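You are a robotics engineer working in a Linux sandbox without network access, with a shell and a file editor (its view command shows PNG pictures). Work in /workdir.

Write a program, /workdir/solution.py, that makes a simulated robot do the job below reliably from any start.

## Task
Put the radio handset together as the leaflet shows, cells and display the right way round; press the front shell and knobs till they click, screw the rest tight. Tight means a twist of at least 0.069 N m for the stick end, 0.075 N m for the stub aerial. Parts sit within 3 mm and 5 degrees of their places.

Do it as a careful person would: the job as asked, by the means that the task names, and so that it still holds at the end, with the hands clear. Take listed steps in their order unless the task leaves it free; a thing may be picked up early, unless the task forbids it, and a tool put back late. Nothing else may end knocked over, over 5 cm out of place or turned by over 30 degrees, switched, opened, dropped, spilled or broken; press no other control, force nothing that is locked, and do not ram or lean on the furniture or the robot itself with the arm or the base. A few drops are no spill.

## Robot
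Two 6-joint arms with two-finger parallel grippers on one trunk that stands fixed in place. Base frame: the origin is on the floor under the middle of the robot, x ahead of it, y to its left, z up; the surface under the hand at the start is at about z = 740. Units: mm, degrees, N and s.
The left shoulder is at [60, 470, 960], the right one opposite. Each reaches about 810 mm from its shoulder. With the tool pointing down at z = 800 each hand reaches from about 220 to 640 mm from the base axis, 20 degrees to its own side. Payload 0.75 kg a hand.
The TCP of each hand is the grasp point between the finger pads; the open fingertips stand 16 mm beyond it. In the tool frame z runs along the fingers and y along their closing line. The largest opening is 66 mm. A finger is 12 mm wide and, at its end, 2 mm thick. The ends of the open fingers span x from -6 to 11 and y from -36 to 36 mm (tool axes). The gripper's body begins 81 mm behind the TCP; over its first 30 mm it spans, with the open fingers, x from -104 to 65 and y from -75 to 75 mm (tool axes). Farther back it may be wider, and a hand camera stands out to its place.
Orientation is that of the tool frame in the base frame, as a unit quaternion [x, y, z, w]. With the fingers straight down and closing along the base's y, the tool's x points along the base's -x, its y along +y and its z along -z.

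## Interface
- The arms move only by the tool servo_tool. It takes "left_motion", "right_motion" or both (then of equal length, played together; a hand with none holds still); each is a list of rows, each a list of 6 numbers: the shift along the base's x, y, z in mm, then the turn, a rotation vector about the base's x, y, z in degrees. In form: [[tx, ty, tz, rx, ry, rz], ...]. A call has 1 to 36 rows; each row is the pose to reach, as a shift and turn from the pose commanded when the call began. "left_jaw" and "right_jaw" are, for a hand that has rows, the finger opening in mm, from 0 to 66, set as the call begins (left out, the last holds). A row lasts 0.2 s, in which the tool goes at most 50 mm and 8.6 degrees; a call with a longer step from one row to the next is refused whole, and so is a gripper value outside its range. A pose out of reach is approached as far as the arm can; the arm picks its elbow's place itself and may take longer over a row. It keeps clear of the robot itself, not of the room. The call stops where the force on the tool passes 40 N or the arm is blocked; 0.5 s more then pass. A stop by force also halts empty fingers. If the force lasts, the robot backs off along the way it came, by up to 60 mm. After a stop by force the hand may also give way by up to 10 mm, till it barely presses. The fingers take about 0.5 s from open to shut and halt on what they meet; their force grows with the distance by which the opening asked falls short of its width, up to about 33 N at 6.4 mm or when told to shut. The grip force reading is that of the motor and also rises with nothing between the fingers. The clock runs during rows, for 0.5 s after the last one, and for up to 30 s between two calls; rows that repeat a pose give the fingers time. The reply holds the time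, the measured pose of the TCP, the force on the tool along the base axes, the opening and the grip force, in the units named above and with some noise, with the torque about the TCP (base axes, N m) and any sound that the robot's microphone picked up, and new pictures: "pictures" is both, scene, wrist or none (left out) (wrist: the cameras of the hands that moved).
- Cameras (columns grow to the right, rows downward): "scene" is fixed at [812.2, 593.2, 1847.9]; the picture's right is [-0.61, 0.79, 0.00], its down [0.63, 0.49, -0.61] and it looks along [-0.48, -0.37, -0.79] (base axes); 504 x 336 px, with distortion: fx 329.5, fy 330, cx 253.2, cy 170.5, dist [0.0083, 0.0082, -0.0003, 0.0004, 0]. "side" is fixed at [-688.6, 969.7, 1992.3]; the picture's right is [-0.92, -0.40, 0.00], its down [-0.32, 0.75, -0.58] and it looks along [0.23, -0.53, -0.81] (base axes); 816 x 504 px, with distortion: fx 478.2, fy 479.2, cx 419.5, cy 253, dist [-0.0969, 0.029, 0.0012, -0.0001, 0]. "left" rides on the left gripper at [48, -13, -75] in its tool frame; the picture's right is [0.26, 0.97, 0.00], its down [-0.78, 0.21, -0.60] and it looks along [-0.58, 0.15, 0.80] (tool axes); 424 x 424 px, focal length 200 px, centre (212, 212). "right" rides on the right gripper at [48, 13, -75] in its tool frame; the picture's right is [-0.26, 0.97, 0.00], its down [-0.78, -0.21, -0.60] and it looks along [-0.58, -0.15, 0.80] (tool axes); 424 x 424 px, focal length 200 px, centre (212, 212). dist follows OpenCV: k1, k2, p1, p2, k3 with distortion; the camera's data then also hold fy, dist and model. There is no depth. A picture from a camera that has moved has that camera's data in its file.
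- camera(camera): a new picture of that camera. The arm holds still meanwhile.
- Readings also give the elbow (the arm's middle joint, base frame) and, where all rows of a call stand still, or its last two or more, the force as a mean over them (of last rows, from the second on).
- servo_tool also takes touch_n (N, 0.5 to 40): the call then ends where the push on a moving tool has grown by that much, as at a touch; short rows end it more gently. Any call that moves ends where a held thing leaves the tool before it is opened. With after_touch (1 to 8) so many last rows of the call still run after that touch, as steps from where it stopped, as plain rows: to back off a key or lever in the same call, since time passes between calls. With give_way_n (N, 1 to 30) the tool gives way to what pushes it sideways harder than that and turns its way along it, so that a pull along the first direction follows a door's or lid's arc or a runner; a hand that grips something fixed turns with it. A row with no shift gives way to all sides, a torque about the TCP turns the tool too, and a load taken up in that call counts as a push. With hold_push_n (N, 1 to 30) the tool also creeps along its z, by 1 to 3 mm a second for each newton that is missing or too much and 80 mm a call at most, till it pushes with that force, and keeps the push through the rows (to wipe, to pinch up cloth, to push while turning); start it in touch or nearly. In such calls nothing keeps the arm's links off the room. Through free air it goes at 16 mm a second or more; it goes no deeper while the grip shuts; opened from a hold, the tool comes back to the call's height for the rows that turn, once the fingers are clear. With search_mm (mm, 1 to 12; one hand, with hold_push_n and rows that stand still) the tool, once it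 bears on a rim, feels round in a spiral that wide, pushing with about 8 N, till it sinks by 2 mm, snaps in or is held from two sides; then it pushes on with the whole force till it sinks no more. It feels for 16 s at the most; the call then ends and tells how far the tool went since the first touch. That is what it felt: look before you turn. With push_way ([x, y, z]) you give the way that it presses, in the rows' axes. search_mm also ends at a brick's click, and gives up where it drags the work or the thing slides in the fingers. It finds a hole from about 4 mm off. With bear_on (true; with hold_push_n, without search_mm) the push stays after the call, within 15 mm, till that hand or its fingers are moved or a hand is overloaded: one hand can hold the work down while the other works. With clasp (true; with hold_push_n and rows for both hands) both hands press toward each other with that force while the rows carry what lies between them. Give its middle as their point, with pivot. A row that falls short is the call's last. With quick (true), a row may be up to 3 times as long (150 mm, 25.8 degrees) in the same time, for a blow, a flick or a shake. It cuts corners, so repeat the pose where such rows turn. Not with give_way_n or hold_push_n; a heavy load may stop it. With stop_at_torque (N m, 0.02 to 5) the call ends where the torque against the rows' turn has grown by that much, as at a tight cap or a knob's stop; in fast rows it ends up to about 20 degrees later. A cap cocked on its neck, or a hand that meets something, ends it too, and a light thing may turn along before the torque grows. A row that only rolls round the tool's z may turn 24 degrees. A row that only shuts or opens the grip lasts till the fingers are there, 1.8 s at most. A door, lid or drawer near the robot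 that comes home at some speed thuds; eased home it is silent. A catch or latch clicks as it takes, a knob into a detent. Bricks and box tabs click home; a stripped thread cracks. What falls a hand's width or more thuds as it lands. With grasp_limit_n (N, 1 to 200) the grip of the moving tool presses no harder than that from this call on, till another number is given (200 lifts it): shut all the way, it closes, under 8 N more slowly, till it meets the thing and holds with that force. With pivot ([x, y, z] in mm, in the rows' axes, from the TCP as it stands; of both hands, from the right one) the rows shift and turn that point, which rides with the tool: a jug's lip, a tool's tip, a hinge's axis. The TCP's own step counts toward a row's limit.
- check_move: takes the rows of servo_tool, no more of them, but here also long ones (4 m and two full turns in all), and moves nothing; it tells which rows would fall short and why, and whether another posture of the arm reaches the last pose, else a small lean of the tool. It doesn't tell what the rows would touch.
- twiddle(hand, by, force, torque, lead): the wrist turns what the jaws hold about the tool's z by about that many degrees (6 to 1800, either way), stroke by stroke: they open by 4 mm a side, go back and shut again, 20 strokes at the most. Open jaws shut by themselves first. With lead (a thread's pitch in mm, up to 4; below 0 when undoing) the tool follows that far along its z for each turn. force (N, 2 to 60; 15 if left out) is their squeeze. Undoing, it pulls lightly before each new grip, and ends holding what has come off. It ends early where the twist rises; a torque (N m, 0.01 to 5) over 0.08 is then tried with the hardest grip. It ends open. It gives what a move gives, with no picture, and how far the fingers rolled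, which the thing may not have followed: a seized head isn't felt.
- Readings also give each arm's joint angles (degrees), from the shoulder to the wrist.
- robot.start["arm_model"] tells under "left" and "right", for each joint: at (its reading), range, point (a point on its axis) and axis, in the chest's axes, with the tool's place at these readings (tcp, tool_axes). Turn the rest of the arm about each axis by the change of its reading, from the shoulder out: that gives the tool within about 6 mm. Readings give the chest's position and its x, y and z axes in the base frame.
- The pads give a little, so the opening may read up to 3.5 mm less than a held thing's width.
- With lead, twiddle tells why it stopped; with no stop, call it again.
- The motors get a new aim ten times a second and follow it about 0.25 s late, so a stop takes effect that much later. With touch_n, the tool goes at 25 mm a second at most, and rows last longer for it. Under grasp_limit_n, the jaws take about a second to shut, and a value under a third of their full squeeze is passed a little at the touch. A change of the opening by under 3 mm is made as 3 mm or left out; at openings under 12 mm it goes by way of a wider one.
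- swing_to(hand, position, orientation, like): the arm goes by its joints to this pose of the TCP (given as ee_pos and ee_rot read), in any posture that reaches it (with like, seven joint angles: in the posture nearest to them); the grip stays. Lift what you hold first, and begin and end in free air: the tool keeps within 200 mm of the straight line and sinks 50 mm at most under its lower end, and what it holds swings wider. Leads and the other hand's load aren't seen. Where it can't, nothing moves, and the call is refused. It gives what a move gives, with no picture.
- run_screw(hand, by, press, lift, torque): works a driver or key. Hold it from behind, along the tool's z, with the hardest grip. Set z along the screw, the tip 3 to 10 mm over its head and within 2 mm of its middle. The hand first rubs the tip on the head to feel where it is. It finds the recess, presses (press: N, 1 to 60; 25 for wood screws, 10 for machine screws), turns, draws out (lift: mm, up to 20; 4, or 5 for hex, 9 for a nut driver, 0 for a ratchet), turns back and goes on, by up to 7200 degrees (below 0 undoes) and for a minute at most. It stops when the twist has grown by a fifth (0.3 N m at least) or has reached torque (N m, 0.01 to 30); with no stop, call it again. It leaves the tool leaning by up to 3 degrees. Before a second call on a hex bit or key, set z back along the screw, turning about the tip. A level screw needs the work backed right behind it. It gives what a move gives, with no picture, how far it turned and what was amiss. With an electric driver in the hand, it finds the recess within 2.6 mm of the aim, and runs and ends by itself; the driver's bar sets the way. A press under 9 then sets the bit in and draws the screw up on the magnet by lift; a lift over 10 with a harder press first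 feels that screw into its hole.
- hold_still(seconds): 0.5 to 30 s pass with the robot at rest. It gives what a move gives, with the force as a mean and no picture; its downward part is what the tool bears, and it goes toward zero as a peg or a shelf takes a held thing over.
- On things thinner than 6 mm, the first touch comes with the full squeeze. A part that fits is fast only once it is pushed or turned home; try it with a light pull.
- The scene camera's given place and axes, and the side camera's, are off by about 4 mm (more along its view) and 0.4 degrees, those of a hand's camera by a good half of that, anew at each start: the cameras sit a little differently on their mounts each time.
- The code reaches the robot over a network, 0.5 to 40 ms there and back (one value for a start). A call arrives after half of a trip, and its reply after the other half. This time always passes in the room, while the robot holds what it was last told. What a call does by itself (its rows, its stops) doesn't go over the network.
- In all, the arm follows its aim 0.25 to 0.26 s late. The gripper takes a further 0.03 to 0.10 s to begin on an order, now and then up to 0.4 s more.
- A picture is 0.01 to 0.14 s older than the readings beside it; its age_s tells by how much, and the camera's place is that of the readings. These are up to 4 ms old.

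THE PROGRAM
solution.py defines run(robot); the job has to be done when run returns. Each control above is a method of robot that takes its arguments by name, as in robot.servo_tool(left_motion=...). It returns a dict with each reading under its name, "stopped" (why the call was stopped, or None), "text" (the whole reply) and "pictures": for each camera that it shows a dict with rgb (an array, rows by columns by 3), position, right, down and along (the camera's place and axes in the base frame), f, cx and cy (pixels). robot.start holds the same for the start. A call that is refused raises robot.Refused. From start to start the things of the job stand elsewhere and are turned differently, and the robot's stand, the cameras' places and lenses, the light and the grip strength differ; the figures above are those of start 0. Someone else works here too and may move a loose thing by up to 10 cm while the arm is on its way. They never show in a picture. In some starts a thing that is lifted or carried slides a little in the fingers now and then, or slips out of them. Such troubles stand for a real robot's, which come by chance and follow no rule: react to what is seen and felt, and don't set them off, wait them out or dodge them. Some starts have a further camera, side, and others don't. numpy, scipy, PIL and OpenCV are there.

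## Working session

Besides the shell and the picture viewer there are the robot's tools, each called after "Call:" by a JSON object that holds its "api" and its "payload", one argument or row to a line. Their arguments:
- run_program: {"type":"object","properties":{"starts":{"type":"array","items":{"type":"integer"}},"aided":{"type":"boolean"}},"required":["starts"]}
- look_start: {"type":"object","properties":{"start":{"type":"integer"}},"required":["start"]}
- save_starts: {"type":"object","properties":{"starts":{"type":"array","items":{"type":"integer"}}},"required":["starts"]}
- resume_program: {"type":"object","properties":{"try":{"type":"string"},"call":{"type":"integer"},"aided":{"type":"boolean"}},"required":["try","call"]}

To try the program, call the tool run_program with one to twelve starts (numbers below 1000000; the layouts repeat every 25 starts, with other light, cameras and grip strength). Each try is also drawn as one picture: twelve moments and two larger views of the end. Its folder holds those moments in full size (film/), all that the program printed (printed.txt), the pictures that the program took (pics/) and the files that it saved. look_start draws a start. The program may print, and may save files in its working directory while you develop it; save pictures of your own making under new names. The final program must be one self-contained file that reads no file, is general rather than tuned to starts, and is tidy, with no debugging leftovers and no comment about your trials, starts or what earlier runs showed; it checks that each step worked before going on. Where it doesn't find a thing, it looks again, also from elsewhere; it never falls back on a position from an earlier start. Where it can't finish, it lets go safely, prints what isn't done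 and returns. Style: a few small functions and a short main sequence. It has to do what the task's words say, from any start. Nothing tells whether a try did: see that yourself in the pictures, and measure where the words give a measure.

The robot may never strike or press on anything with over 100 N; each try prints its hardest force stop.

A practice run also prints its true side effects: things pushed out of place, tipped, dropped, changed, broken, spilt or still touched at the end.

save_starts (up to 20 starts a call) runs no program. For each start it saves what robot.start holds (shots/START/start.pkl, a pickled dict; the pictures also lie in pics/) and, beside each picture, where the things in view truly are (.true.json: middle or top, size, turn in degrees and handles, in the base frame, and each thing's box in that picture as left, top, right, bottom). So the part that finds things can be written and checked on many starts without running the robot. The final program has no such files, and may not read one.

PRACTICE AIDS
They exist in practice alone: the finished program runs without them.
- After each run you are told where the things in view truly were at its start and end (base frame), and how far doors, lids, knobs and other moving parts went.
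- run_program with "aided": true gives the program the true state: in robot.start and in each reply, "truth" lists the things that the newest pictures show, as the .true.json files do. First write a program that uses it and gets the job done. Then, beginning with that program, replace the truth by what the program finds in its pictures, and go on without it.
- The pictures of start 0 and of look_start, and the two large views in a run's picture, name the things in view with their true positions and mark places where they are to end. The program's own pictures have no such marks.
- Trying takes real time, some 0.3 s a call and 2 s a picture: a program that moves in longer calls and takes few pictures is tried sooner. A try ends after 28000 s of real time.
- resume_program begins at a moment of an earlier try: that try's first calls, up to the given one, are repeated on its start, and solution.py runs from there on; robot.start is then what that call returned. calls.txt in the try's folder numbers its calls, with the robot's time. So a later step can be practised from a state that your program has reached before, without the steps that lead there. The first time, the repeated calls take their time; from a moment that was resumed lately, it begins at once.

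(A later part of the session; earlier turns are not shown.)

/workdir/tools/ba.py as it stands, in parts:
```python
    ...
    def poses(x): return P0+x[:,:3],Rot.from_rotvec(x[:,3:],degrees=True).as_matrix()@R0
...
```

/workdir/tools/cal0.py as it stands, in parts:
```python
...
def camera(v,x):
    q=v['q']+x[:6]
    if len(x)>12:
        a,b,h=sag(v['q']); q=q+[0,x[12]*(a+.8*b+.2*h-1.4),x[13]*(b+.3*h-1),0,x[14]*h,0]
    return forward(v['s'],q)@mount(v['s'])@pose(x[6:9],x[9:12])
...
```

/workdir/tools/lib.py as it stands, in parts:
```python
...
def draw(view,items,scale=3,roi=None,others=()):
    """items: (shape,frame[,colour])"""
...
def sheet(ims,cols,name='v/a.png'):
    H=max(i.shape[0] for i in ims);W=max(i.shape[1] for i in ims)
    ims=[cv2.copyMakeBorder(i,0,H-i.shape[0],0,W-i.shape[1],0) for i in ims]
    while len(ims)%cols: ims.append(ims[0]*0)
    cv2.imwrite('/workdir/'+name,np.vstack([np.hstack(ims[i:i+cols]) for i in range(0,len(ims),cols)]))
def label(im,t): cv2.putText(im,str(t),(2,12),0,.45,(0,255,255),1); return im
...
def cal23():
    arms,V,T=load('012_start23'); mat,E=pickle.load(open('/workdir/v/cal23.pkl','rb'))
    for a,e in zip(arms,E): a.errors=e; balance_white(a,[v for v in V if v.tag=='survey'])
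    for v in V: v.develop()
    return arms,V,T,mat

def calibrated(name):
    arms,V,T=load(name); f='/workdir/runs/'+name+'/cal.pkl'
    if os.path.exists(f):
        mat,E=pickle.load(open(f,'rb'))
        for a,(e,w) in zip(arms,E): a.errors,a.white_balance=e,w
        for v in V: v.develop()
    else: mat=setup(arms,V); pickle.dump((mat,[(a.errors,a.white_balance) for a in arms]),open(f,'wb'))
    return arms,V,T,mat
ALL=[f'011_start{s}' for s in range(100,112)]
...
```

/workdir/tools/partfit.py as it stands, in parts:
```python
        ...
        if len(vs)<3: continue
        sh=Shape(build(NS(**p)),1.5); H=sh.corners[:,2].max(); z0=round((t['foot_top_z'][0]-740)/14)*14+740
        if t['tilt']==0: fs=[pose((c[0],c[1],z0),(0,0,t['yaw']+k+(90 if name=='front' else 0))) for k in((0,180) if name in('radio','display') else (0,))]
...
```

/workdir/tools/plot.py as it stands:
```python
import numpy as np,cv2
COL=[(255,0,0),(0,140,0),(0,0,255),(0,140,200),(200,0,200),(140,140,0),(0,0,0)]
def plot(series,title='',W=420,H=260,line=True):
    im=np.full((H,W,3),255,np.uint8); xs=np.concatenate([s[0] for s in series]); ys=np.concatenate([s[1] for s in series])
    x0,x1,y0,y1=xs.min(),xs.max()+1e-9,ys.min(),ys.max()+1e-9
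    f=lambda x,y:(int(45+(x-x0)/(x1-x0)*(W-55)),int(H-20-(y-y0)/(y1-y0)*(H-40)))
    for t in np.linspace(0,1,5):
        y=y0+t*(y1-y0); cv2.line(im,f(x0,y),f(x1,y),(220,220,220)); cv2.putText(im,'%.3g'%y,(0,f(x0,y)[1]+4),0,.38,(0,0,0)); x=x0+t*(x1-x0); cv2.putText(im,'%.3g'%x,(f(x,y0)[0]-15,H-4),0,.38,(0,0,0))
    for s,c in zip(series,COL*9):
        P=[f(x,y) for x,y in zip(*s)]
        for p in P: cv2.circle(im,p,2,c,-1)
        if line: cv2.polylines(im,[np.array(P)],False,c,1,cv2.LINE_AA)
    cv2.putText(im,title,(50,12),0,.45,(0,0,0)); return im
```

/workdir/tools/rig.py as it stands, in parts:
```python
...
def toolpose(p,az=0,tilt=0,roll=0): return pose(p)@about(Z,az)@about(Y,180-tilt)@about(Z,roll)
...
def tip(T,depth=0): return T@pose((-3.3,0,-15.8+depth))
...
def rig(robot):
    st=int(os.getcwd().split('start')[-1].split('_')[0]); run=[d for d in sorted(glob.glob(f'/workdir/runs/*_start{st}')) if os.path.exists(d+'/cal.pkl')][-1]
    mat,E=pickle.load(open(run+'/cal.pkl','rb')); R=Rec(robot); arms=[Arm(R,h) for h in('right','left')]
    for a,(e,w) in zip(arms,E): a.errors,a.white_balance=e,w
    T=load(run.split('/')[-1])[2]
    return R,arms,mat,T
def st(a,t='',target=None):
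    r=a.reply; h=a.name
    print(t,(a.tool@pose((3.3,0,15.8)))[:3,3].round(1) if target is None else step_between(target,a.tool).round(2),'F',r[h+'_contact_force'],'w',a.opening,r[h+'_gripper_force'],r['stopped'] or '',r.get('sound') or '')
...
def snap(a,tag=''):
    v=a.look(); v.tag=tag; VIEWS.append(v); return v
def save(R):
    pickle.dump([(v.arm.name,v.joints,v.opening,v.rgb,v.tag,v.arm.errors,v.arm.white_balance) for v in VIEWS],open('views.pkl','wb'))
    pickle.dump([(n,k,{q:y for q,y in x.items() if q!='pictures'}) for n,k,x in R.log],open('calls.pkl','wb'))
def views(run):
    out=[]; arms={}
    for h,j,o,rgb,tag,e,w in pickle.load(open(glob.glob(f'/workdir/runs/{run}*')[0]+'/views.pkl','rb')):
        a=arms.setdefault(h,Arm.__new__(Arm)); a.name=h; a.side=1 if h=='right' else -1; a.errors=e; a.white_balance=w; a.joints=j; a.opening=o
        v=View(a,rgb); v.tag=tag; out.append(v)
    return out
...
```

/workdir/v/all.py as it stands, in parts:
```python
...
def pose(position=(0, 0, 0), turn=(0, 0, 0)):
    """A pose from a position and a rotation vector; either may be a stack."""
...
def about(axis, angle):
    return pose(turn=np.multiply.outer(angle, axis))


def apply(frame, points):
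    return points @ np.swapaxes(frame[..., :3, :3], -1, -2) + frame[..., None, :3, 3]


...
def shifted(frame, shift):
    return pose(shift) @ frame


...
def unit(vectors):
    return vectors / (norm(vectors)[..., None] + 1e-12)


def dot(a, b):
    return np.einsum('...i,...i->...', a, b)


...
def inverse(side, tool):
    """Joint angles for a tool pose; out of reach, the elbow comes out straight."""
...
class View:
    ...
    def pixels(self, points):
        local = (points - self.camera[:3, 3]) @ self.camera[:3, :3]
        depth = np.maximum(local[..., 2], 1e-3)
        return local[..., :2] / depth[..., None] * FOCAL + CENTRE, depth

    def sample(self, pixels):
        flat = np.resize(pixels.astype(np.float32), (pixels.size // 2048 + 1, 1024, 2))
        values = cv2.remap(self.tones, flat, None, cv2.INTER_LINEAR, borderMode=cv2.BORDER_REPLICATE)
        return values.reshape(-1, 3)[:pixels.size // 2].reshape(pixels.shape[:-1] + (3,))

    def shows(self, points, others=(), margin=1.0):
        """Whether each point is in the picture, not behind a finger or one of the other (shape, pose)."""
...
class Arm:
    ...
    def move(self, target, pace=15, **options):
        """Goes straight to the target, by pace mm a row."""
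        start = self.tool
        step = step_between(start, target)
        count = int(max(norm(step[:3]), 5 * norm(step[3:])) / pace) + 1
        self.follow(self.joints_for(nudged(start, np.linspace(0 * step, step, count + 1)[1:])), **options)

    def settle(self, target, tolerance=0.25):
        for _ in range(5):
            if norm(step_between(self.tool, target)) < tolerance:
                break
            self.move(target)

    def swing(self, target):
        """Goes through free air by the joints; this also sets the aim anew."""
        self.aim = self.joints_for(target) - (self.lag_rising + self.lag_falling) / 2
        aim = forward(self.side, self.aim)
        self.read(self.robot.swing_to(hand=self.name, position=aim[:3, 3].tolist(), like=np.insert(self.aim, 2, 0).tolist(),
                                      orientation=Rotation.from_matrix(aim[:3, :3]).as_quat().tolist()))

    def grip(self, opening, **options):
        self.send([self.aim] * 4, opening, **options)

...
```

View /workdir/v/a.png

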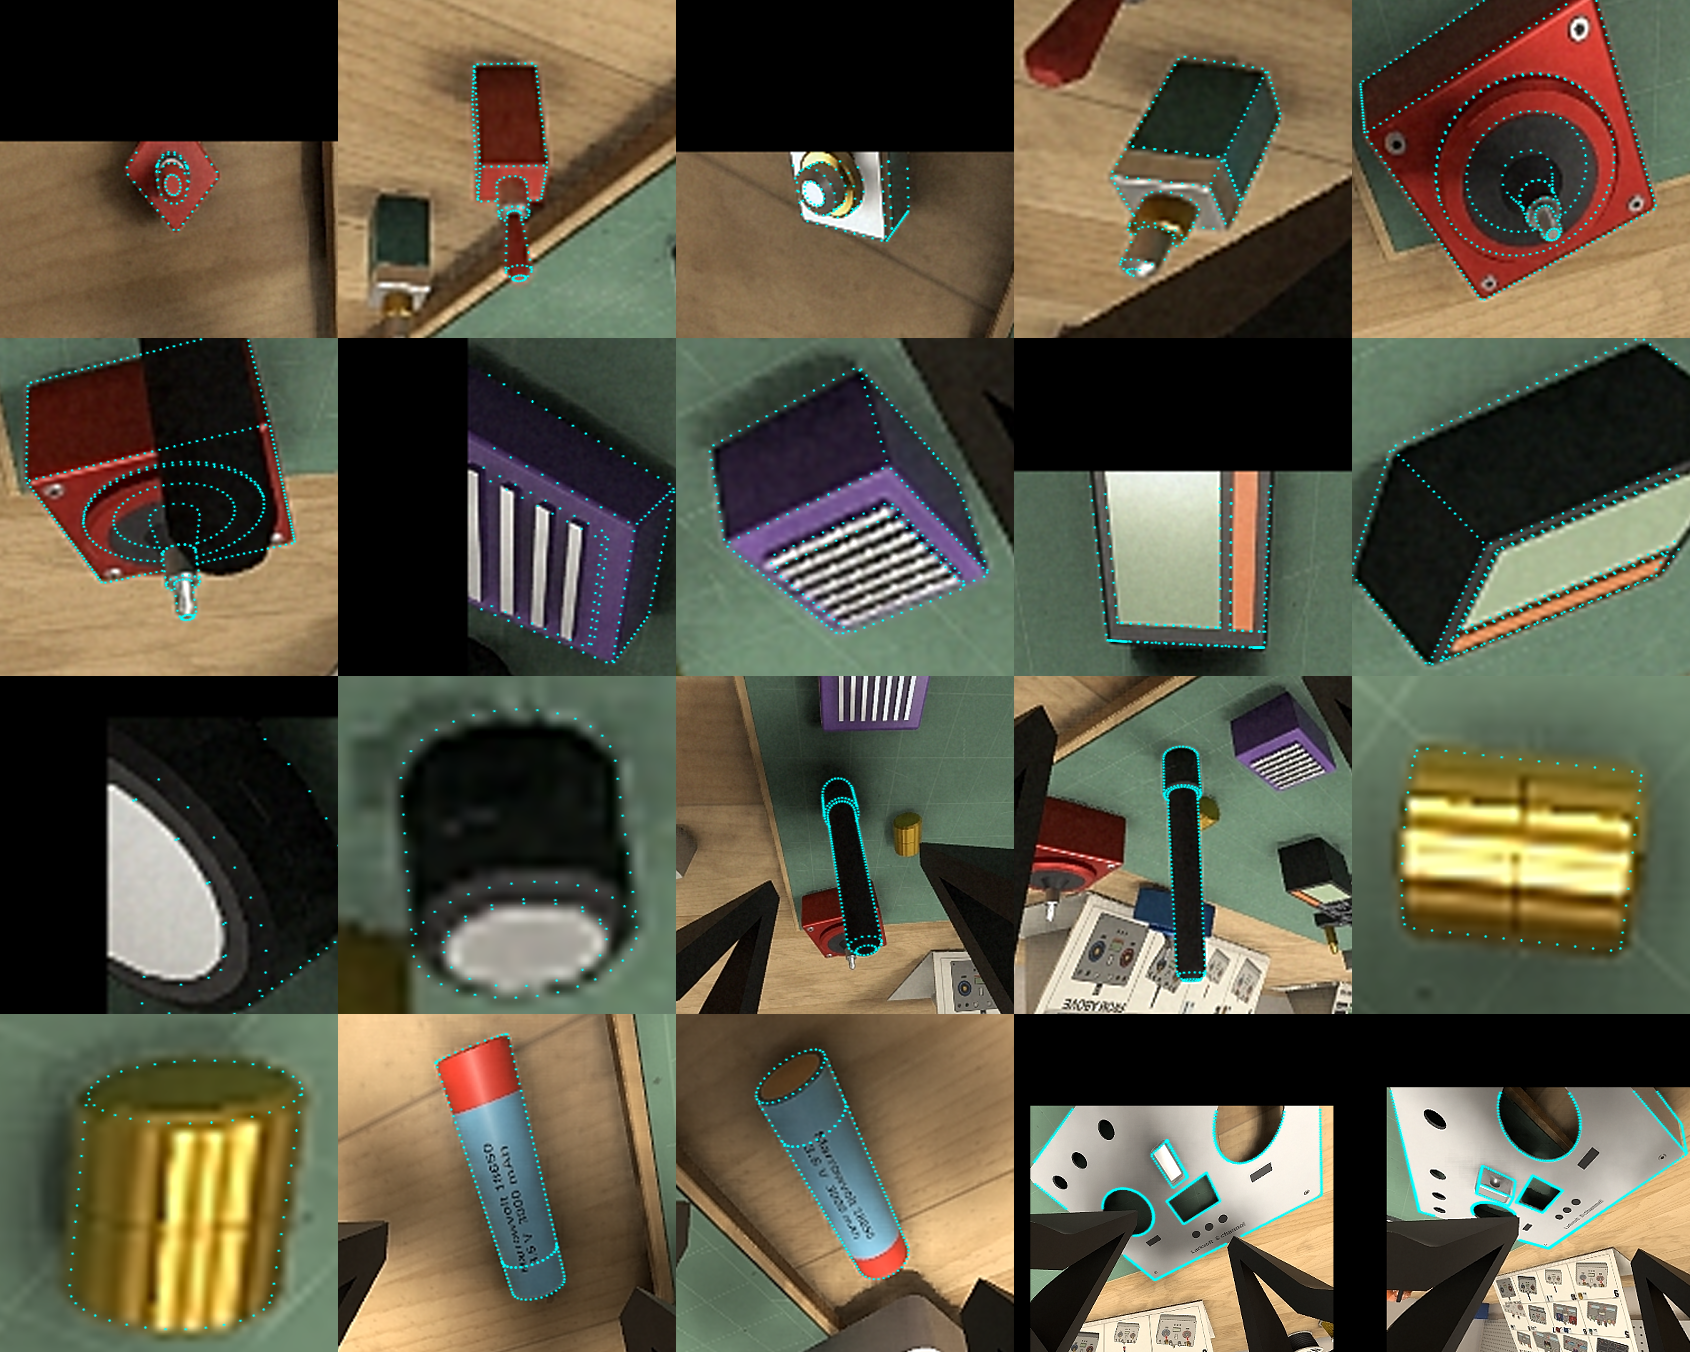

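```bash
cd /workdir/tools
cat > t5.py <<'EOF'
from lib import *
import warnings; warnings.simplefilter('ignore')
s=2.5; xs=(-160,160); ys=(-335,335); out=[]
G=np.dstack(np.meshgrid(np.arange(ys[1],ys[0],-1/s),np.arange(xs[1],xs[0],-1/s)))[...,::-1]
data=[calibrated(n) for n in ALL]
for z in (0,7):
  R=[]
  for arms,V,T,mat in data:
    P=np.dstack([G,G[...,:1]*0+z])+mat[:3,3]; acc=0;ws=0
    for v in V:
        u,d=v.pixels(P); m=cv2.resize(v.shows(P[::8,::8],margin=3).astype(np.float32),P.shape[1::-1])>.99
        w=(m*(200/d)**3*(unit(v.camera[:3,3]-P)[...,2]>.6))[...,None].astype(np.float32); im=cv2.remap(v.rgb.astype(np.float32)*v.arm.white_balance,u.astype(np.float32),None,1); im/=np.median(im[...,1][m]) if m.sum()>100 else 150
        acc=acc+w*im; ws=ws+w
    R.append((acc/(ws+1e-6)*150).clip(0,255).astype(np.uint8))
  im=np.median(R,0)[...,::-1]; im=((im-60)*1.8).clip(0,255).astype(np.uint8).copy()
  for y in range(-300,301,50): cv2.putText(im,str(y),(int((ys[1]-y)*s)-10,12),0,.4,(255,0,255)); im[::10,int((ys[1]-y)*s)]=(255,0,255)
  for x in range(-150,151,50): cv2.putText(im,str(x),(0,int((xs[1]-x)*s)+4),0,.4,(255,0,255)); im[int((xs[1]-x)*s),::10]=(255,0,255)
  out.append(im)
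sheet(out[1:],1)
EOF
time python t5.py
```

```text
real	0m52.338s
user	0m52.495s
sys	0m2.530s
```

View /workdir/v/a.png

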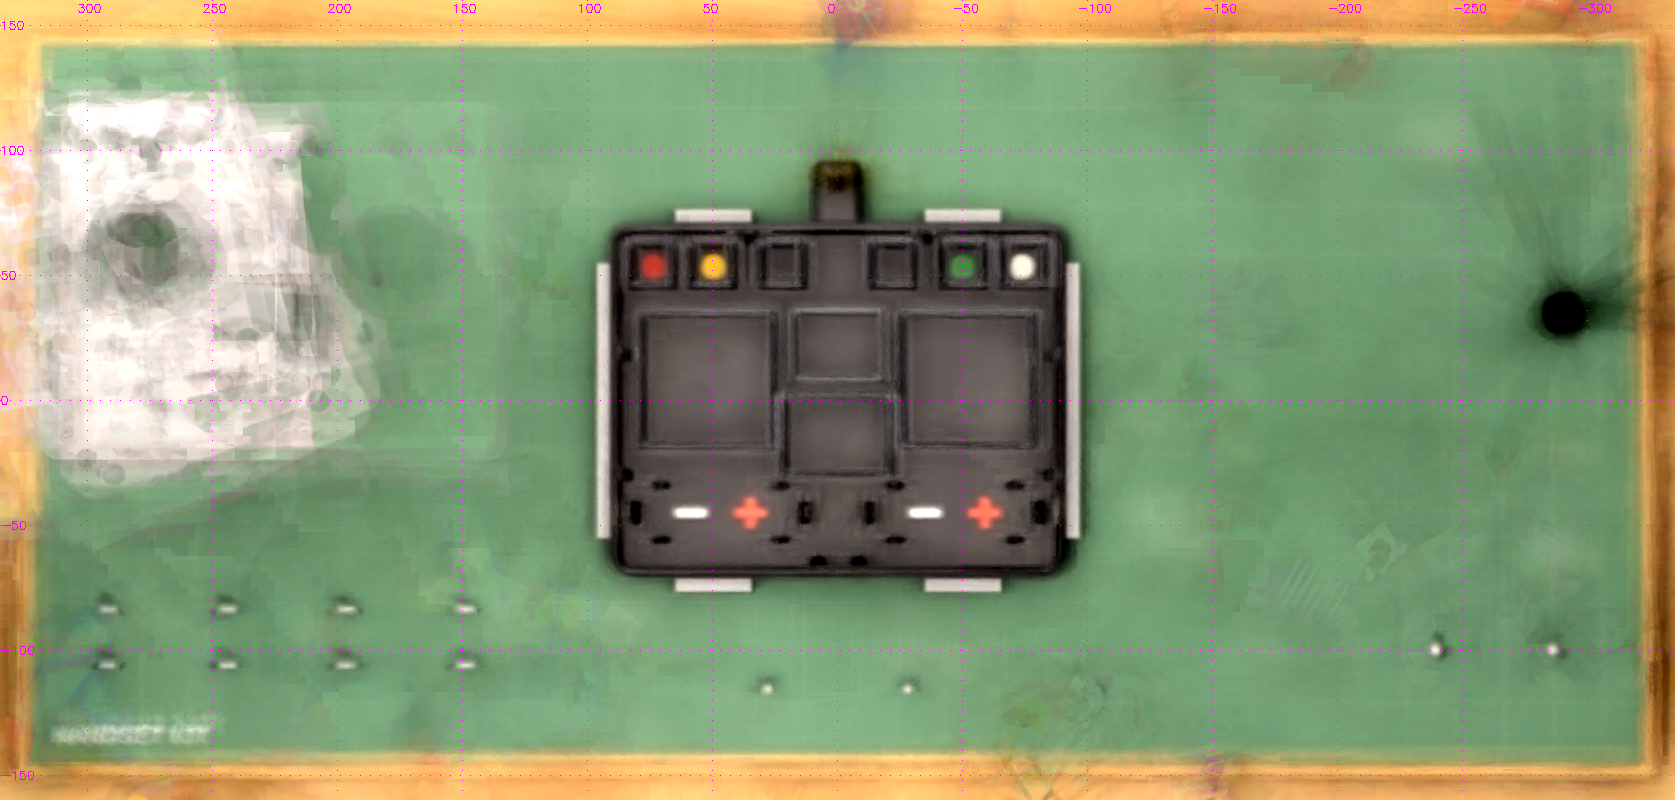

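```bash
cd /workdir
cat > solution.py <<'EOF'
import sys; sys.path.insert(0,'/workdir/tools')
from rig import *
def run(robot):
    R,(a,b),mat,T=rig(robot); m=mat[:3,3]
    b.swing(toolpose((300,470,1000)))
    c=m+(35,-290,0)
    a.grip(26)
    G0=toolpose(c+(0,0,70),20,60); a.swing(shifted(G0@pose((0,0,-40)),(0,0,60)))
    for d in (2,6,12,20,30):
        G=tip(G0,d); a.move(G); a.settle(G,.8); a.grip(0); l=apply(inv(a.tool),(c+(0,0,70))[None])[0]; print('depth',d,l.round(1),a.opening,a.reply['right_gripper_force']); a.grip(26)
    a.move(shifted(G,(0,0,80)))
    for d in(6,):
      for x in (-7,-5,-3,-1,3,8,10,12,14):
        G=toolpose(c+(0,0,81),20)@pose((-x,0,-15.8+d)); a.move(G); a.settle(G,.8); a.grip(0); l=apply(inv(a.tool),(c+(0,0,81))[None])[0]; print('x',x,l.round(1),a.opening,a.reply['right_gripper_force']); a.grip(26)
    a.move(shifted(G,(0,0,80))); a.swing(toolpose((350,-400,950)))
    b.grip(10); G=tip(toolpose(m+(-45,88.5,6),0,20)); b.swing(shifted(G,(0,0,90))); b.move(shifted(G,(0,0,12))); b.settle(shifted(G,(0,0,12)),.8); b.move(G,pace=4); st(b,'at',G); b.grip(0); st(b,'shut')
    b.move(shifted(G,(0,0,15)),pace=4); b.move(shifted(G,(0,0,80))); snap(b)
    G=shifted(G,(-60,500,-14)); b.move(shifted(G,(0,0,94)),pace=25); snap(b); b.move(shifted(G,(0,0,20))); b.move(G,pace=4); st(b,'down',G); b.grip(10); b.move(shifted(G,(0,0,120))); snap(b)
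    b.swing(toolpose(G[:3,3]+(0,-80,180),0,0,180)); snap(b)
    save(R)
EOF
```

```text
(no output)
```

Call:
{"api": "run_program", "payload": {
  "starts": [23]
}}

```text
start 23: the program crashed; ended at 60 s after 45 calls; force stops 0; side effects: none; picture: runs/017_start23/film.png
truly, at the start (base frame, mm): handset cell middle [387.0, 339.0, 749.0], turned -5.0 degrees; handset cell middle [303.0, 200.0, 761.0], turned 178.0 degrees; radio module middle [455.0, -301.0, 763.0], turned -89.0 degrees; display unit middle [495.0, -175.0, 767.0], turned 90.0 degrees; toggle switch middle [341.0, -381.0, 764.0], turned 28.0 degrees; toggle switch middle [389.0, -260.0, 778.0], turned -177.0 degrees; toggle switch middle [438.0, -140.0, 778.0], turned -126.0 degrees; toggle switch middle [525.0, -400.0, 764.0], turned -80.0 degrees; potentiometer middle [400.0, -377.0, 760.0], turned 105.0 degrees; stick gimbal middle [579.0, -304.0, 779.0], turned -74.0 degrees; potentiometer middle [404.0, -142.0, 774.0], turned 94.0 degrees; stick gimbal middle [634.0, -144.0, 772.0], turned 84.0 degrees; trim knob middle [360.0, -259.0, 761.0], turned -90.0 degrees; stick end middle [400.0, 200.0, 761.0], turned 36.0 degrees; trim knob middle [360.0, -306.0, 761.0], turned -90.0 degrees; stick end middle [512.0, -274.0, 761.0], turned -53.0 degrees
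truly, at the end (base frame, mm): handset cell middle [387.0, 339.0, 749.0], turned -5.0 degrees; handset cell middle [302.0, 200.0, 761.0], turned 178.0 degrees; radio module middle [455.0, -301.0, 763.0], turned -89.0 degrees; display unit middle [495.0, -175.0, 767.0], turned 90.0 degrees; toggle switch middle [341.0, -381.0, 764.0], turned 28.0 degrees; toggle switch middle [389.0, -260.0, 778.0], turned -177.0 degrees; toggle switch middle [438.0, -140.0, 778.0], turned -126.0 degrees; toggle switch middle [525.0, -400.0, 764.0], turned -80.0 degrees; potentiometer middle [400.0, -377.0, 760.0], turned 105.0 degrees; stick gimbal middle [579.0, -304.0, 779.0], turned -74.0 degrees; potentiometer middle [404.0, -142.0, 774.0], turned 94.0 degrees; stick gimbal middle [635.0, -144.0, 772.0], turned 84.0 degrees; stick end middle [401.0, 201.0, 761.0], turned 35.0 degrees; handset front shell middle [522.0, 268.0, 773.0], turned 102.0 degrees; stub aerial middle [495.0, -310.0, 794.0], turned -87.0 degrees; video lead middle [387.0, 630.0, 743.0]
depth 2 [ 6.5 -1.  13. ] 8.1 32.9
depth 6 [-4.1 -4.5 11.9] 8.1 33.3
depth 12 [ 5.6 -4.8  8.5] 8.1 33.1
depth 20 [ 8.4 -5.5 10.2] 7.8 33.3
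depth 30 [ 7.9 -5.4 14.1] 8.1 32.7
Traceback (most recent call last):
  File "solution.py", line 14, in run
    G=toolpose(c+(0,0,81),20)@pose((-x,0,-15.8+d)); a.move(G); a.settle(G,.8); a.grip(0); l=apply(inv(a.tool),(c+(0,0,81))[None])[0]; print('x',x,l.round(1),a.opening,a.reply['right_gripper_force']); a.grip(26)
                                                    ~~~~~~^^^
  File "/workdir/v/all.py", line 454, in move
    self.follow(self.joints_for(nudged(start, np.linspace(0 * step, step, count + 1)[1:])), **options)
    ~~~~~~~~~~~^^^^^^^^^^^^^^^^^^^^^^^^^^^^^^^^^^^^^^^^^^^^^^^^^^^^^^^^^^^^^^^^^^^^^^^^^^^^^^^^^^^^^^^
  File "/workdir/v/all.py", line 443, in follow
    self.send(np.vstack([path[0] - lags[0], path[1:] - lags, path[-1] - lags[-1]]), **options)
    ~~~~~~~~~^^^^^^^^^^^^^^^^^^^^^^^^^^^^^^^^^^^^^^^^^^^^^^^^^^^^^^^^^^^^^^^^^^^^^^^^^^^^^^^^^
  File "/workdir/v/all.py", line 432, in send
    self.read(self.robot.servo_tool(**{self.name + '_motion': rows.tolist()}, **options))
              ~~~~~~~~~~~~~~~~~~~~~^^^^^^^^^^^^^^^^^^^^^^^^^^^^^^^^^^^^^^^^^^^^^^^^^^^^^
  File "/workdir/tools/rig.py", line 12, in f
    x=getattr(s.r,n)(**k); s.log.append((n,k,x)); return x
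Refused: row 1 steps farther than a row can; nothing moved
```

```bash
cd /workdir && sed -i 's/toolpose(c+(0,0,70),20,60)/toolpose(c+(0,0,72),100,55)/' solution.py && cd tools && python -c "
from rig import *
print(inverse(1,toolpose((495,-310,824),100,55)),inverse(1,toolpose((495,-310,824),20,60)))"
```

```text
[  -0.15   41.84   91.3    57.32   73.33 -131.43] [  20.31   25.73  133.47 -179.58   39.2   179.83]
```

Call:
{"api": "run_program", "payload": {
  "starts": [23]
}}

```text
start 23: the program ran to its end; ended at 163 s after 111 calls; force stops 0; side effects: none; picture: runs/018_start23/film.png
truly, at the start (base frame, mm): handset cell middle [387.0, 339.0, 749.0], turned -5.0 degrees; handset cell middle [303.0, 200.0, 761.0], turned 178.0 degrees; radio module middle [455.0, -301.0, 763.0], turned -89.0 degrees; display unit middle [495.0, -175.0, 767.0], turned 90.0 degrees; toggle switch middle [341.0, -381.0, 764.0], turned 28.0 degrees; toggle switch middle [389.0, -260.0, 778.0], turned -177.0 degrees; toggle switch middle [438.0, -140.0, 778.0], turned -126.0 degrees; toggle switch middle [525.0, -400.0, 764.0], turned -80.0 degrees; potentiometer middle [400.0, -377.0, 760.0], turned 105.0 degrees; stick gimbal middle [579.0, -304.0, 779.0], turned -74.0 degrees; potentiometer middle [404.0, -142.0, 774.0], turned 94.0 degrees; stick gimbal middle [634.0, -144.0, 772.0], turned 84.0 degrees; trim knob middle [360.0, -259.0, 761.0], turned -90.0 degrees; stick end middle [400.0, 200.0, 761.0], turned 36.0 degrees; trim knob middle [360.0, -306.0, 761.0], turned -90.0 degrees; stick end middle [512.0, -274.0, 761.0], turned -53.0 degrees
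truly, at the end (base frame, mm): handset cell middle [387.0, 339.0, 749.0], turned -5.0 degrees; handset cell middle [302.0, 200.0, 761.0], turned 178.0 degrees; radio module middle [455.0, -301.0, 763.0], turned -89.0 degrees; display unit middle [495.0, -175.0, 767.0], turned 90.0 degrees; toggle switch middle [341.0, -381.0, 764.0], turned 28.0 degrees; toggle switch middle [389.0, -260.0, 778.0], turned -177.0 degrees; toggle switch middle [438.0, -140.0, 778.0], turned -125.0 degrees; toggle switch middle [525.0, -400.0, 764.0], turned -80.0 degrees; potentiometer middle [400.0, -377.0, 760.0], turned 105.0 degrees; stick gimbal middle [579.0, -304.0, 779.0], turned -74.0 degrees; potentiometer middle [404.0, -142.0, 774.0], turned 94.0 degrees; stick gimbal middle [635.0, -144.0, 772.0], turned 85.0 degrees; trim knob middle [360.0, -259.0, 761.0], turned -90.0 degrees; stick end middle [401.0, 201.0, 761.0], turned 35.0 degrees; trim knob middle [360.0, -306.0, 761.0], turned -90.0 degrees; handset front shell middle [522.0, 268.0, 773.0], turned 102.0 degrees
depth 2 [ 5.   1.1 15.1] 8.1 32.8
depth 6 [ 5.1 -0.7 10.9] 8.1 33.4
depth 12 [ 5.2 -0.2  5.5] 8.1 32.8
depth 20 [ 4.   0.9 -2.7] 6.7 32.7
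depth 30 [  5.6   1.  -12.1] 4.1 33.1
x -7 [-7.4 -0.  10.9] 0.0 25.6
x -5 [-5.  -0.1 10.5] 0.0 25.6
x -3 [-2.1 -0.   9.6] 0.0 25.8
x -1 [-0.2 -0.2 10.2] 0.0 25.9
x 3 [ 2.9  0.7 10.2] 0.0 26.5
x 8 [ 6.9 -0.2  9.9] 0.0 25.7
x 10 [ 9.5 -0.7 10.7] 0.0 26.7
x 12 [12.7  0.1  9.3] 6.7 33.2
x 14 [14.4  0.  10.4] 7.4 33.0
at [ 0.97 -0.44 10.29 -0.14 -0.37 -0.66] F [-9.9, 10.0, 17.9] w 7.8 0.0  
shut [415.9  68.1 767.3] F [-5.0, 4.3, 13.9] w 0.0 25.6  
down [-2.84 -0.62 -1.42 -0.02  0.81  0.11] F [-0.6, -0.2, 0.7] w 0.0 26.2
```

```bash
cd /workdir && ls runs/018_start23/film | head -20 && python -c "
import cv2,glob,numpy as np
f=sorted(glob.glob('runs/018_start23/film/*'))
im=[cv2.imread(x) for x in f]; print([i.shape for i in im][:14])
"
```

```text
00_0s.png
01_13s.png
02_30s.png
03_41s.png
04_57s.png
05_70s.png
06_86s.png
07_98s.png
08_109s.png
09_123s.png
10_146s.png
11_163s.png
[(400, 640, 3), (400, 640, 3), (400, 640, 3), (400, 640, 3), (400, 640, 3), (400, 640, 3), (400, 640, 3), (400, 640, 3), (400, 640, 3), (400, 640, 3), (400, 640, 3), (400, 640, 3)]
```

View /workdir/runs/018_start23/film.png

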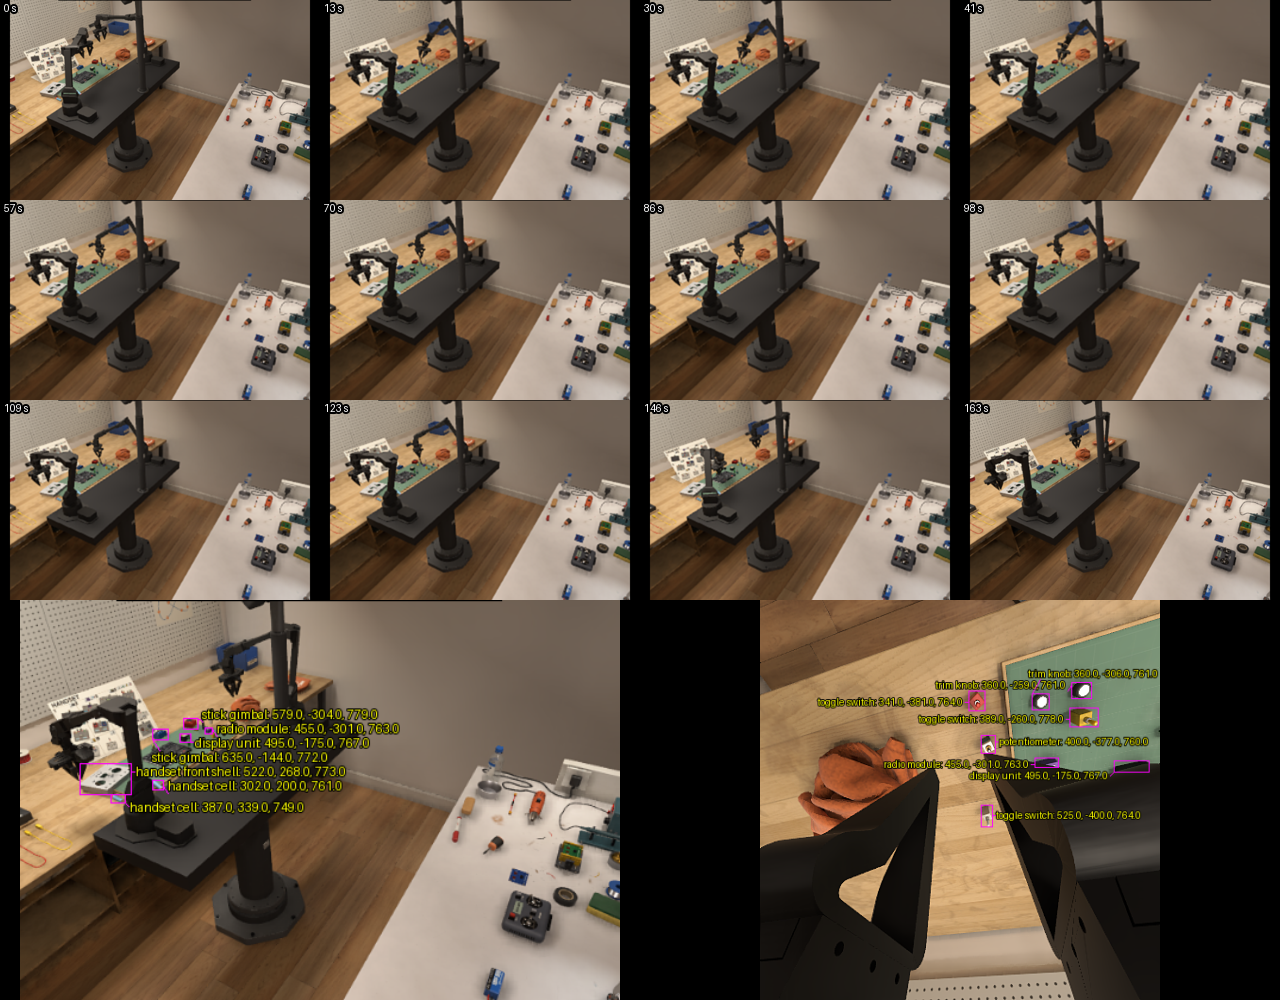

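```bash
cd /workdir && cat > solution.py <<'EOF'
import sys; sys.path.insert(0,'/workdir/tools')
from rig import *
def run(robot):
    R,(a,b),mat,T=rig(robot); m=mat[:3,3]
    b.swing(toolpose((300,470,1000)))
    c=np.array([579.3,-303.6,754+49])
    a.grip(18); a.swing(toolpose(c+(0,0,80),20))
    for d in(4,12):
      for x in (-9,-7,-5,-3,0,8,10,12,14):
        G=toolpose(c,20)@pose((-x,0,-15.8+d)); a.move(G); a.settle(G,.8); a.grip(0); l=apply(inv(a.tool),c[None])[0]; print('x',x,l.round(1),a.opening,end='; '); a.grip(18)
      snap(a); print()
    a.move(shifted(G,(0,0,80))); a.swing(toolpose((450,-330,950))); snap(a)
    b.grip(12); G=tip(toolpose(m+(-68.5,47,6),90)); b.swing(shifted(G,(0,0,90))); b.move(shifted(G,(0,0,16))); b.settle(shifted(G,(0,0,16)),.8); b.move(G,pace=4); st(b,'at',G); b.grip(0); st(b,'shut')
    b.move(shifted(G,(0,0,15)),pace=4); b.move(shifted(G,(0,0,80))); snap(b)
    G=shifted(G,(-60,500,-14)); b.move(shifted(G,(0,0,94)),pace=25); snap(b); b.move(shifted(G,(0,0,20))); b.move(G,pace=4); st(b,'down',G); b.grip(12); b.move(shifted(G,(0,0,120))); snap(b)
    b.swing(toolpose(G[:3,3]+(30,-40,180),0,0,0)); snap(b)
    save(R)
EOF
cat > tools/sv.py <<'EOF'
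from rig import *
# sv.py run cols scale [tags]
V=views(sys.argv[1]); V=[(i,v) for i,v in enumerate(V) if len(sys.argv)<5 or any(t in v.tag for t in sys.argv[4].split(','))]
sheet([label(draw(v,[],float(sys.argv[3])),f'{i} {v.tag}') for i,v in V],int(sys.argv[2]))
EOF
```

```text
(no output)
```

Call:
{"api": "run_program", "payload": {
  "starts": [23]
}}

```text
start 23: the program ran to its end; ended at 185 s after 137 calls; force stops 0; side effects: none; picture: runs/019_start23/film.png
truly, at the start (base frame, mm): handset cell middle [387.0, 339.0, 749.0], turned -5.0 degrees; handset cell middle [303.0, 200.0, 761.0], turned 178.0 degrees; radio module middle [455.0, -301.0, 763.0], turned -89.0 degrees; display unit middle [495.0, -175.0, 767.0], turned 90.0 degrees; toggle switch middle [341.0, -381.0, 764.0], turned 28.0 degrees; toggle switch middle [389.0, -260.0, 778.0], turned -177.0 degrees; toggle switch middle [438.0, -140.0, 778.0], turned -126.0 degrees; toggle switch middle [525.0, -400.0, 764.0], turned -80.0 degrees; potentiometer middle [400.0, -377.0, 760.0], turned 105.0 degrees; stick gimbal middle [579.0, -304.0, 779.0], turned -74.0 degrees; potentiometer middle [404.0, -142.0, 774.0], turned 94.0 degrees; stick gimbal middle [634.0, -144.0, 772.0], turned 84.0 degrees; trim knob middle [360.0, -259.0, 761.0], turned -90.0 degrees; stick end middle [400.0, 200.0, 761.0], turned 36.0 degrees; trim knob middle [360.0, -306.0, 761.0], turned -90.0 degrees; stick end middle [512.0, -274.0, 761.0], turned -53.0 degrees
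truly, at the end (base frame, mm): handset cell middle [387.0, 339.0, 749.0], turned -5.0 degrees; handset cell middle [302.0, 201.0, 761.0], turned 179.0 degrees; radio module middle [454.0, -300.0, 763.0], turned -89.0 degrees; display unit middle [494.0, -174.0, 767.0], turned 90.0 degrees; toggle switch middle [341.0, -381.0, 764.0], turned 28.0 degrees; toggle switch middle [388.0, -259.0, 778.0], turned -177.0 degrees; toggle switch middle [437.0, -139.0, 778.0], turned -126.0 degrees; toggle switch middle [525.0, -400.0, 764.0], turned -80.0 degrees; potentiometer middle [400.0, -377.0, 760.0], turned 105.0 degrees; stick gimbal middle [583.0, -302.0, 779.0], turned -70.0 degrees; potentiometer middle [403.0, -141.0, 774.0], turned 94.0 degrees; stick gimbal middle [634.0, -143.0, 772.0], turned 84.0 degrees; stick end middle [400.0, 202.0, 761.0], turned 35.0 degrees; trim knob middle [359.0, -305.0, 761.0], turned -90.0 degrees; stick end middle [513.0, -275.0, 761.0], turned -75.0 degrees; handset front shell middle [522.0, 269.0, 773.0], turned 102.0 degrees
x -9 [-9.9  0.3 13.5] 0.0; x -7 [-6.5  0.4 12.3] 0.0; x -5 [-2.7  0.1 13.6] 2.2; x -3 [ 0.6  0.2 11.2] 2.2; x 0 [ 0.7  0.7 12.6] 2.2; x 8 [ 7.4  0.1 12.7] 2.2; x 10 [10.8  0.1 11.7] 2.2; x 12 [13.2  0.  12.1] 0.0; x 14 [14.1 -0.3 10.2] 0.0; 
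x -9 [-9.9 -1.3  3.5] 0.0; x -7 [-6.6 -0.5  4.2] 0.0; x -5 [-5.2  0.7  3.7] 0.0; x -3 [-4.4 -0.1  0.8] 0.0; x 0 [0.3 0.5 4.1] 4.8; x 8 [ 8.5 -0.5  3.9] 5.5; x 10 [ 9.7 -0.2  4.2] 5.5; x 12 [10.4  0.1  2.6] 5.5; x 14 [13.8  0.   3.8] 5.5; 
at [ 1.37  0.45 -0.31  0.21  0.17 -0.06] F [1.4, -0.9, 1.8] w 12.6 0.1  
shut [392.2  27.6 759.6] F [0.6, -2.1, 7.0] w 2.2 32.4  
down [ 1.65  0.46  1.19 -0.03  0.11 -0.08] F [-2.7, -0.7, 0.9] w 2.2 33.4
```

```bash
cd /workdir/tools && python sv.py 019 4 1
```

```text
(no output)
```

View /workdir/v/a.png

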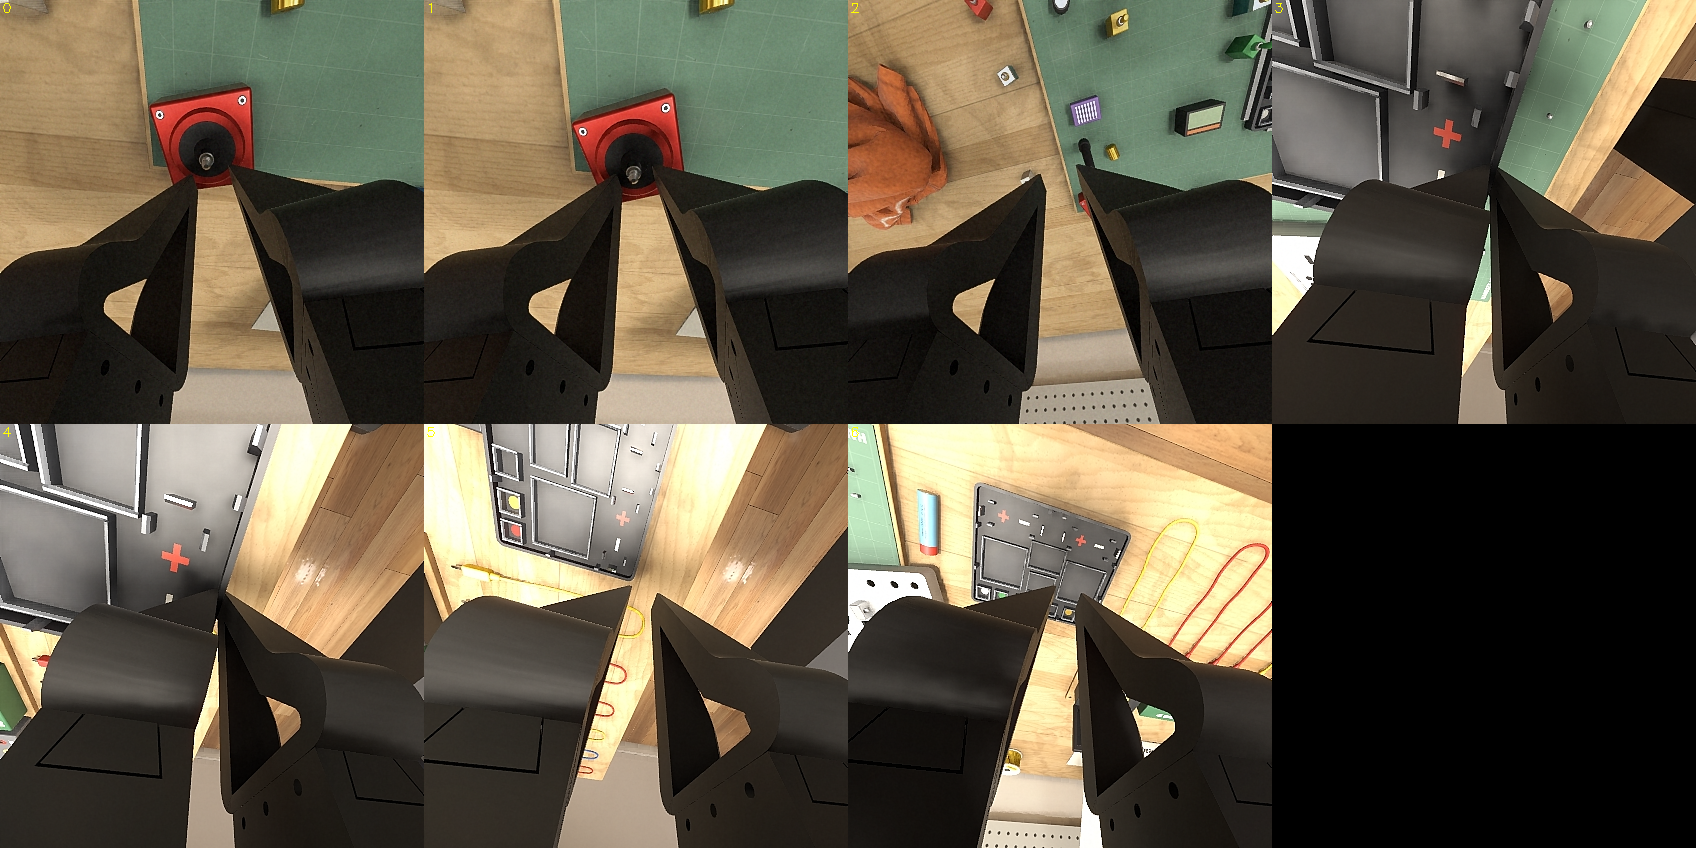

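```bash
cd /workdir
cat > tools/colstat.py <<'EOF'
from lib import *
from plot import plot
S={}
def add(k,v,P,N):
    ok=(dot(N,unit(v.camera[:3,3]-P))>.3)&v.shows(P,margin=3)&(v.pixels(P)[1]<330)
    if ok.any(): S.setdefault(k,[]).append(v.sample(v.pixels(P[ok])[0]))
def sides(f,a,b,zs,rnd=False):
    P=[];N=[]
    for z in zs:
        for k in range(4):
            n=about(Z,90*k)[:3,0]; P.append(n*(a/2,b/2,0)+(0,0,z)); N.append(n)
    return apply(f,np.array(P)),np.array(N)@f[:3,:3].T
def top(f,pts,z): return apply(f,np.array([(*p,z) for p in pts],float)),np.array([f[:3,2]]*len(pts))
for n in ALL+['012_start23']:
    arms,V,T,mat=calibrated(n); V=[v for v in V if v.tag not in('finger','gripper')]
    for t in T:
        if 'size' not in t: continue
        c=np.array(t['centre']); nm=t['name']; f=pose((c[0],c[1],t['foot_top_z'][0]),(0,0,t['yaw'])); k=(n,nm,tuple(c)); L=[]
        if t['tilt']==0:
            if 'toggle' in nm: L=[sides(f,14,14,(8,18)),top(f,[(5,5),(-5,-5)],26)]
            if 'potent' in nm: L=[sides(f,14,14,(6,14))]
            if 'gimbal' in nm: L=[sides(f,50,50,(8,18)),top(f,[(15,21),(-15,-21),(21,-12)],26)]
            if 'radio' in nm: L=[sides(f,32,24,(6,12))]
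            if 'display' in nm: L=[sides(f,40,28,(8,18))]
            if 'knob' in nm: L=[sides(f,16,16,(7,))]
            if 'aerial' in nm: L=[sides(f,10,10,(30,50))]
            if 'front' in nm: L=[top(f,[(x,y) for x in(-80,-35,35,80) for y in(-36,36)],24)]
        if 'stick end' in nm: P=c+6*np.array([Z,unit(X+Z),unit(Z-X),unit(Y+Z),unit(Z-Y)]); L=[(P,unit(P-c))]
        if 'cell' in nm: P=c+8*np.array([Z,unit(X+Z),unit(Z-X),unit(Y+Z),unit(Z-Y)]); L=[(P,unit(P-c))]
        for v in V:
            for P,N in L: add(k,v,P,N)
            if t['tilt']==0 and 'display' in nm: add((n,'screen',k),v,*top(f,[(0,0),(10,0)],27)); add((n,'stripeA',k),v,*top(f,[(0,10.5),(10,10.5)],27)); add((n,'stripeA',k,1),v,*top(f,[(0,-10.5),(10,-10.5)],27))
            if t['tilt']==0 and 'knob' in nm: add((n,'cap',k),v,*top(f,[(0,0)],14))
    for v in V[:20]:
        P=np.random.rand(60,3)*(280,620,0)+mat[:3,3]-(140,310,0); P=P[abs(P[:,1]-mat[1,3])>110]; add((n,'mat'),v,P,np.array([Z]*len(P)))
        P=np.random.rand(20,3)*(280,80,0)+mat[:3,3]+(-140,-430,-14); add((n,'wood'),v,P,np.array([Z]*len(P)))
C={}
for k,x in S.items():
    x=np.vstack(x); m=np.median(x,0); nm=k[1]
    if 'toggle' in nm: nm='t red' if m[1]>.45 else 't yellow' if m[2]>.5 else 't green' if m[1]<-.15 else 't white'
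    if 'gimbal' in nm: nm='g red' if m[1]>0 else 'g blue'
    if 'stripe' in nm: nm='orange' if m[1]>.15 else 'screen'
    C.setdefault(nm,[]).append(x)
im=np.full((900,1100,3),255,np.uint8)
for i,(k,x) in enumerate(C.items()):
    x=np.vstack(x); q=np.percentile(x,[8,50,92],axis=0); print(f'{k:20s}',len(x),*[q[:,j] for j in range(3)])
    for p in x[np.random.permutation(len(x))[:500]]:
        g=p[0]-(p[1]-p[2])/3; rgb=np.exp([g+p[1],g,g-p[2]])-20; cv2.circle(im,(int((p[1]+.9)*450),int((1.25-p[2])*400)),2,tuple(map(float,rgb[::-1].clip(0,230))),-1)
for t in np.arange(-.8,1.5,.2): cv2.putText(im,'%.1f'%t,(int((t+.9)*450)-10,890),0,.4,0); cv2.putText(im,'%.1f'%t,(0,int((1.25-t)*400)+4),0,.4,0)
cv2.imwrite('../v/a.png',im)
EOF
cd tools && python colstat.py
```

```text
handset cell         598 [5.   5.28 5.47] [-0.29 -0.25 -0.19] [-0.13 -0.1  -0.07]
radio module         115 [3.98 4.23 4.48] [0.08 0.2  0.33] [-0.47 -0.35 -0.17]
display unit         128 [3.56 3.78 4.02] [-0.09 -0.03  0.13] [0.04 0.1  0.14]
orange               103 [4.88 5.1  5.29] [0.2  0.37 0.54] [0.21 0.31 0.42]
screen               201 [5.05 5.33 5.52] [-0.05 -0.03  0.  ] [0.07 0.17 0.2 ]
t red                274 [4.03 4.42 4.98] [0.49 0.72 0.87] [0.1  0.19 0.31]
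t yellow             387 [4.18 4.59 5.26] [-0.12  0.16  0.25] [0.42 0.77 1.03]
t white              308 [4.56 5.07 5.54] [-0.01  0.05  0.17] [0.04 0.1  0.2 ]
potentiometer        317 [3.9  4.17 4.43] [-0.56 -0.4  -0.04] [0.04 0.09 0.2 ]
g red                225 [3.79 4.5  4.98] [0.55 0.86 1.03] [0.08 0.15 0.24]
trim knob            147 [3.55 3.81 4.22] [-0.13 -0.07  0.16] [0.07 0.13 0.21]
cap                  139 [5.05 5.54 5.61] [-0.02  0.02  0.07] [-0.04  0.02  0.05]
stick end            647 [4.66 5.06 5.43] [0.06 0.17 0.27] [0.25 0.66 0.86]
wood                 1270 [4.88 5.17 5.34] [0.15 0.19 0.23] [0.24 0.27 0.32]
mat                  2752 [4.64 5.02 5.41] [-0.17 -0.15  0.04] [0.02 0.15 0.16]
handset front shell  386 [5.16 5.5  5.61] [0.02 0.04 0.05] [0.   0.02 0.03]
stub aerial          74 [3.62 3.82 4.04] [0.   0.04 0.09] [0.02 0.06 0.13]
t green              265 [3.9 4.4 5. ] [-0.54 -0.38 -0.13] [0.32 0.45 0.52]
g blue               135 [4.07 4.61 5.01] [-0.51 -0.39 -0.12] [-0.46 -0.32 -0.13]
```

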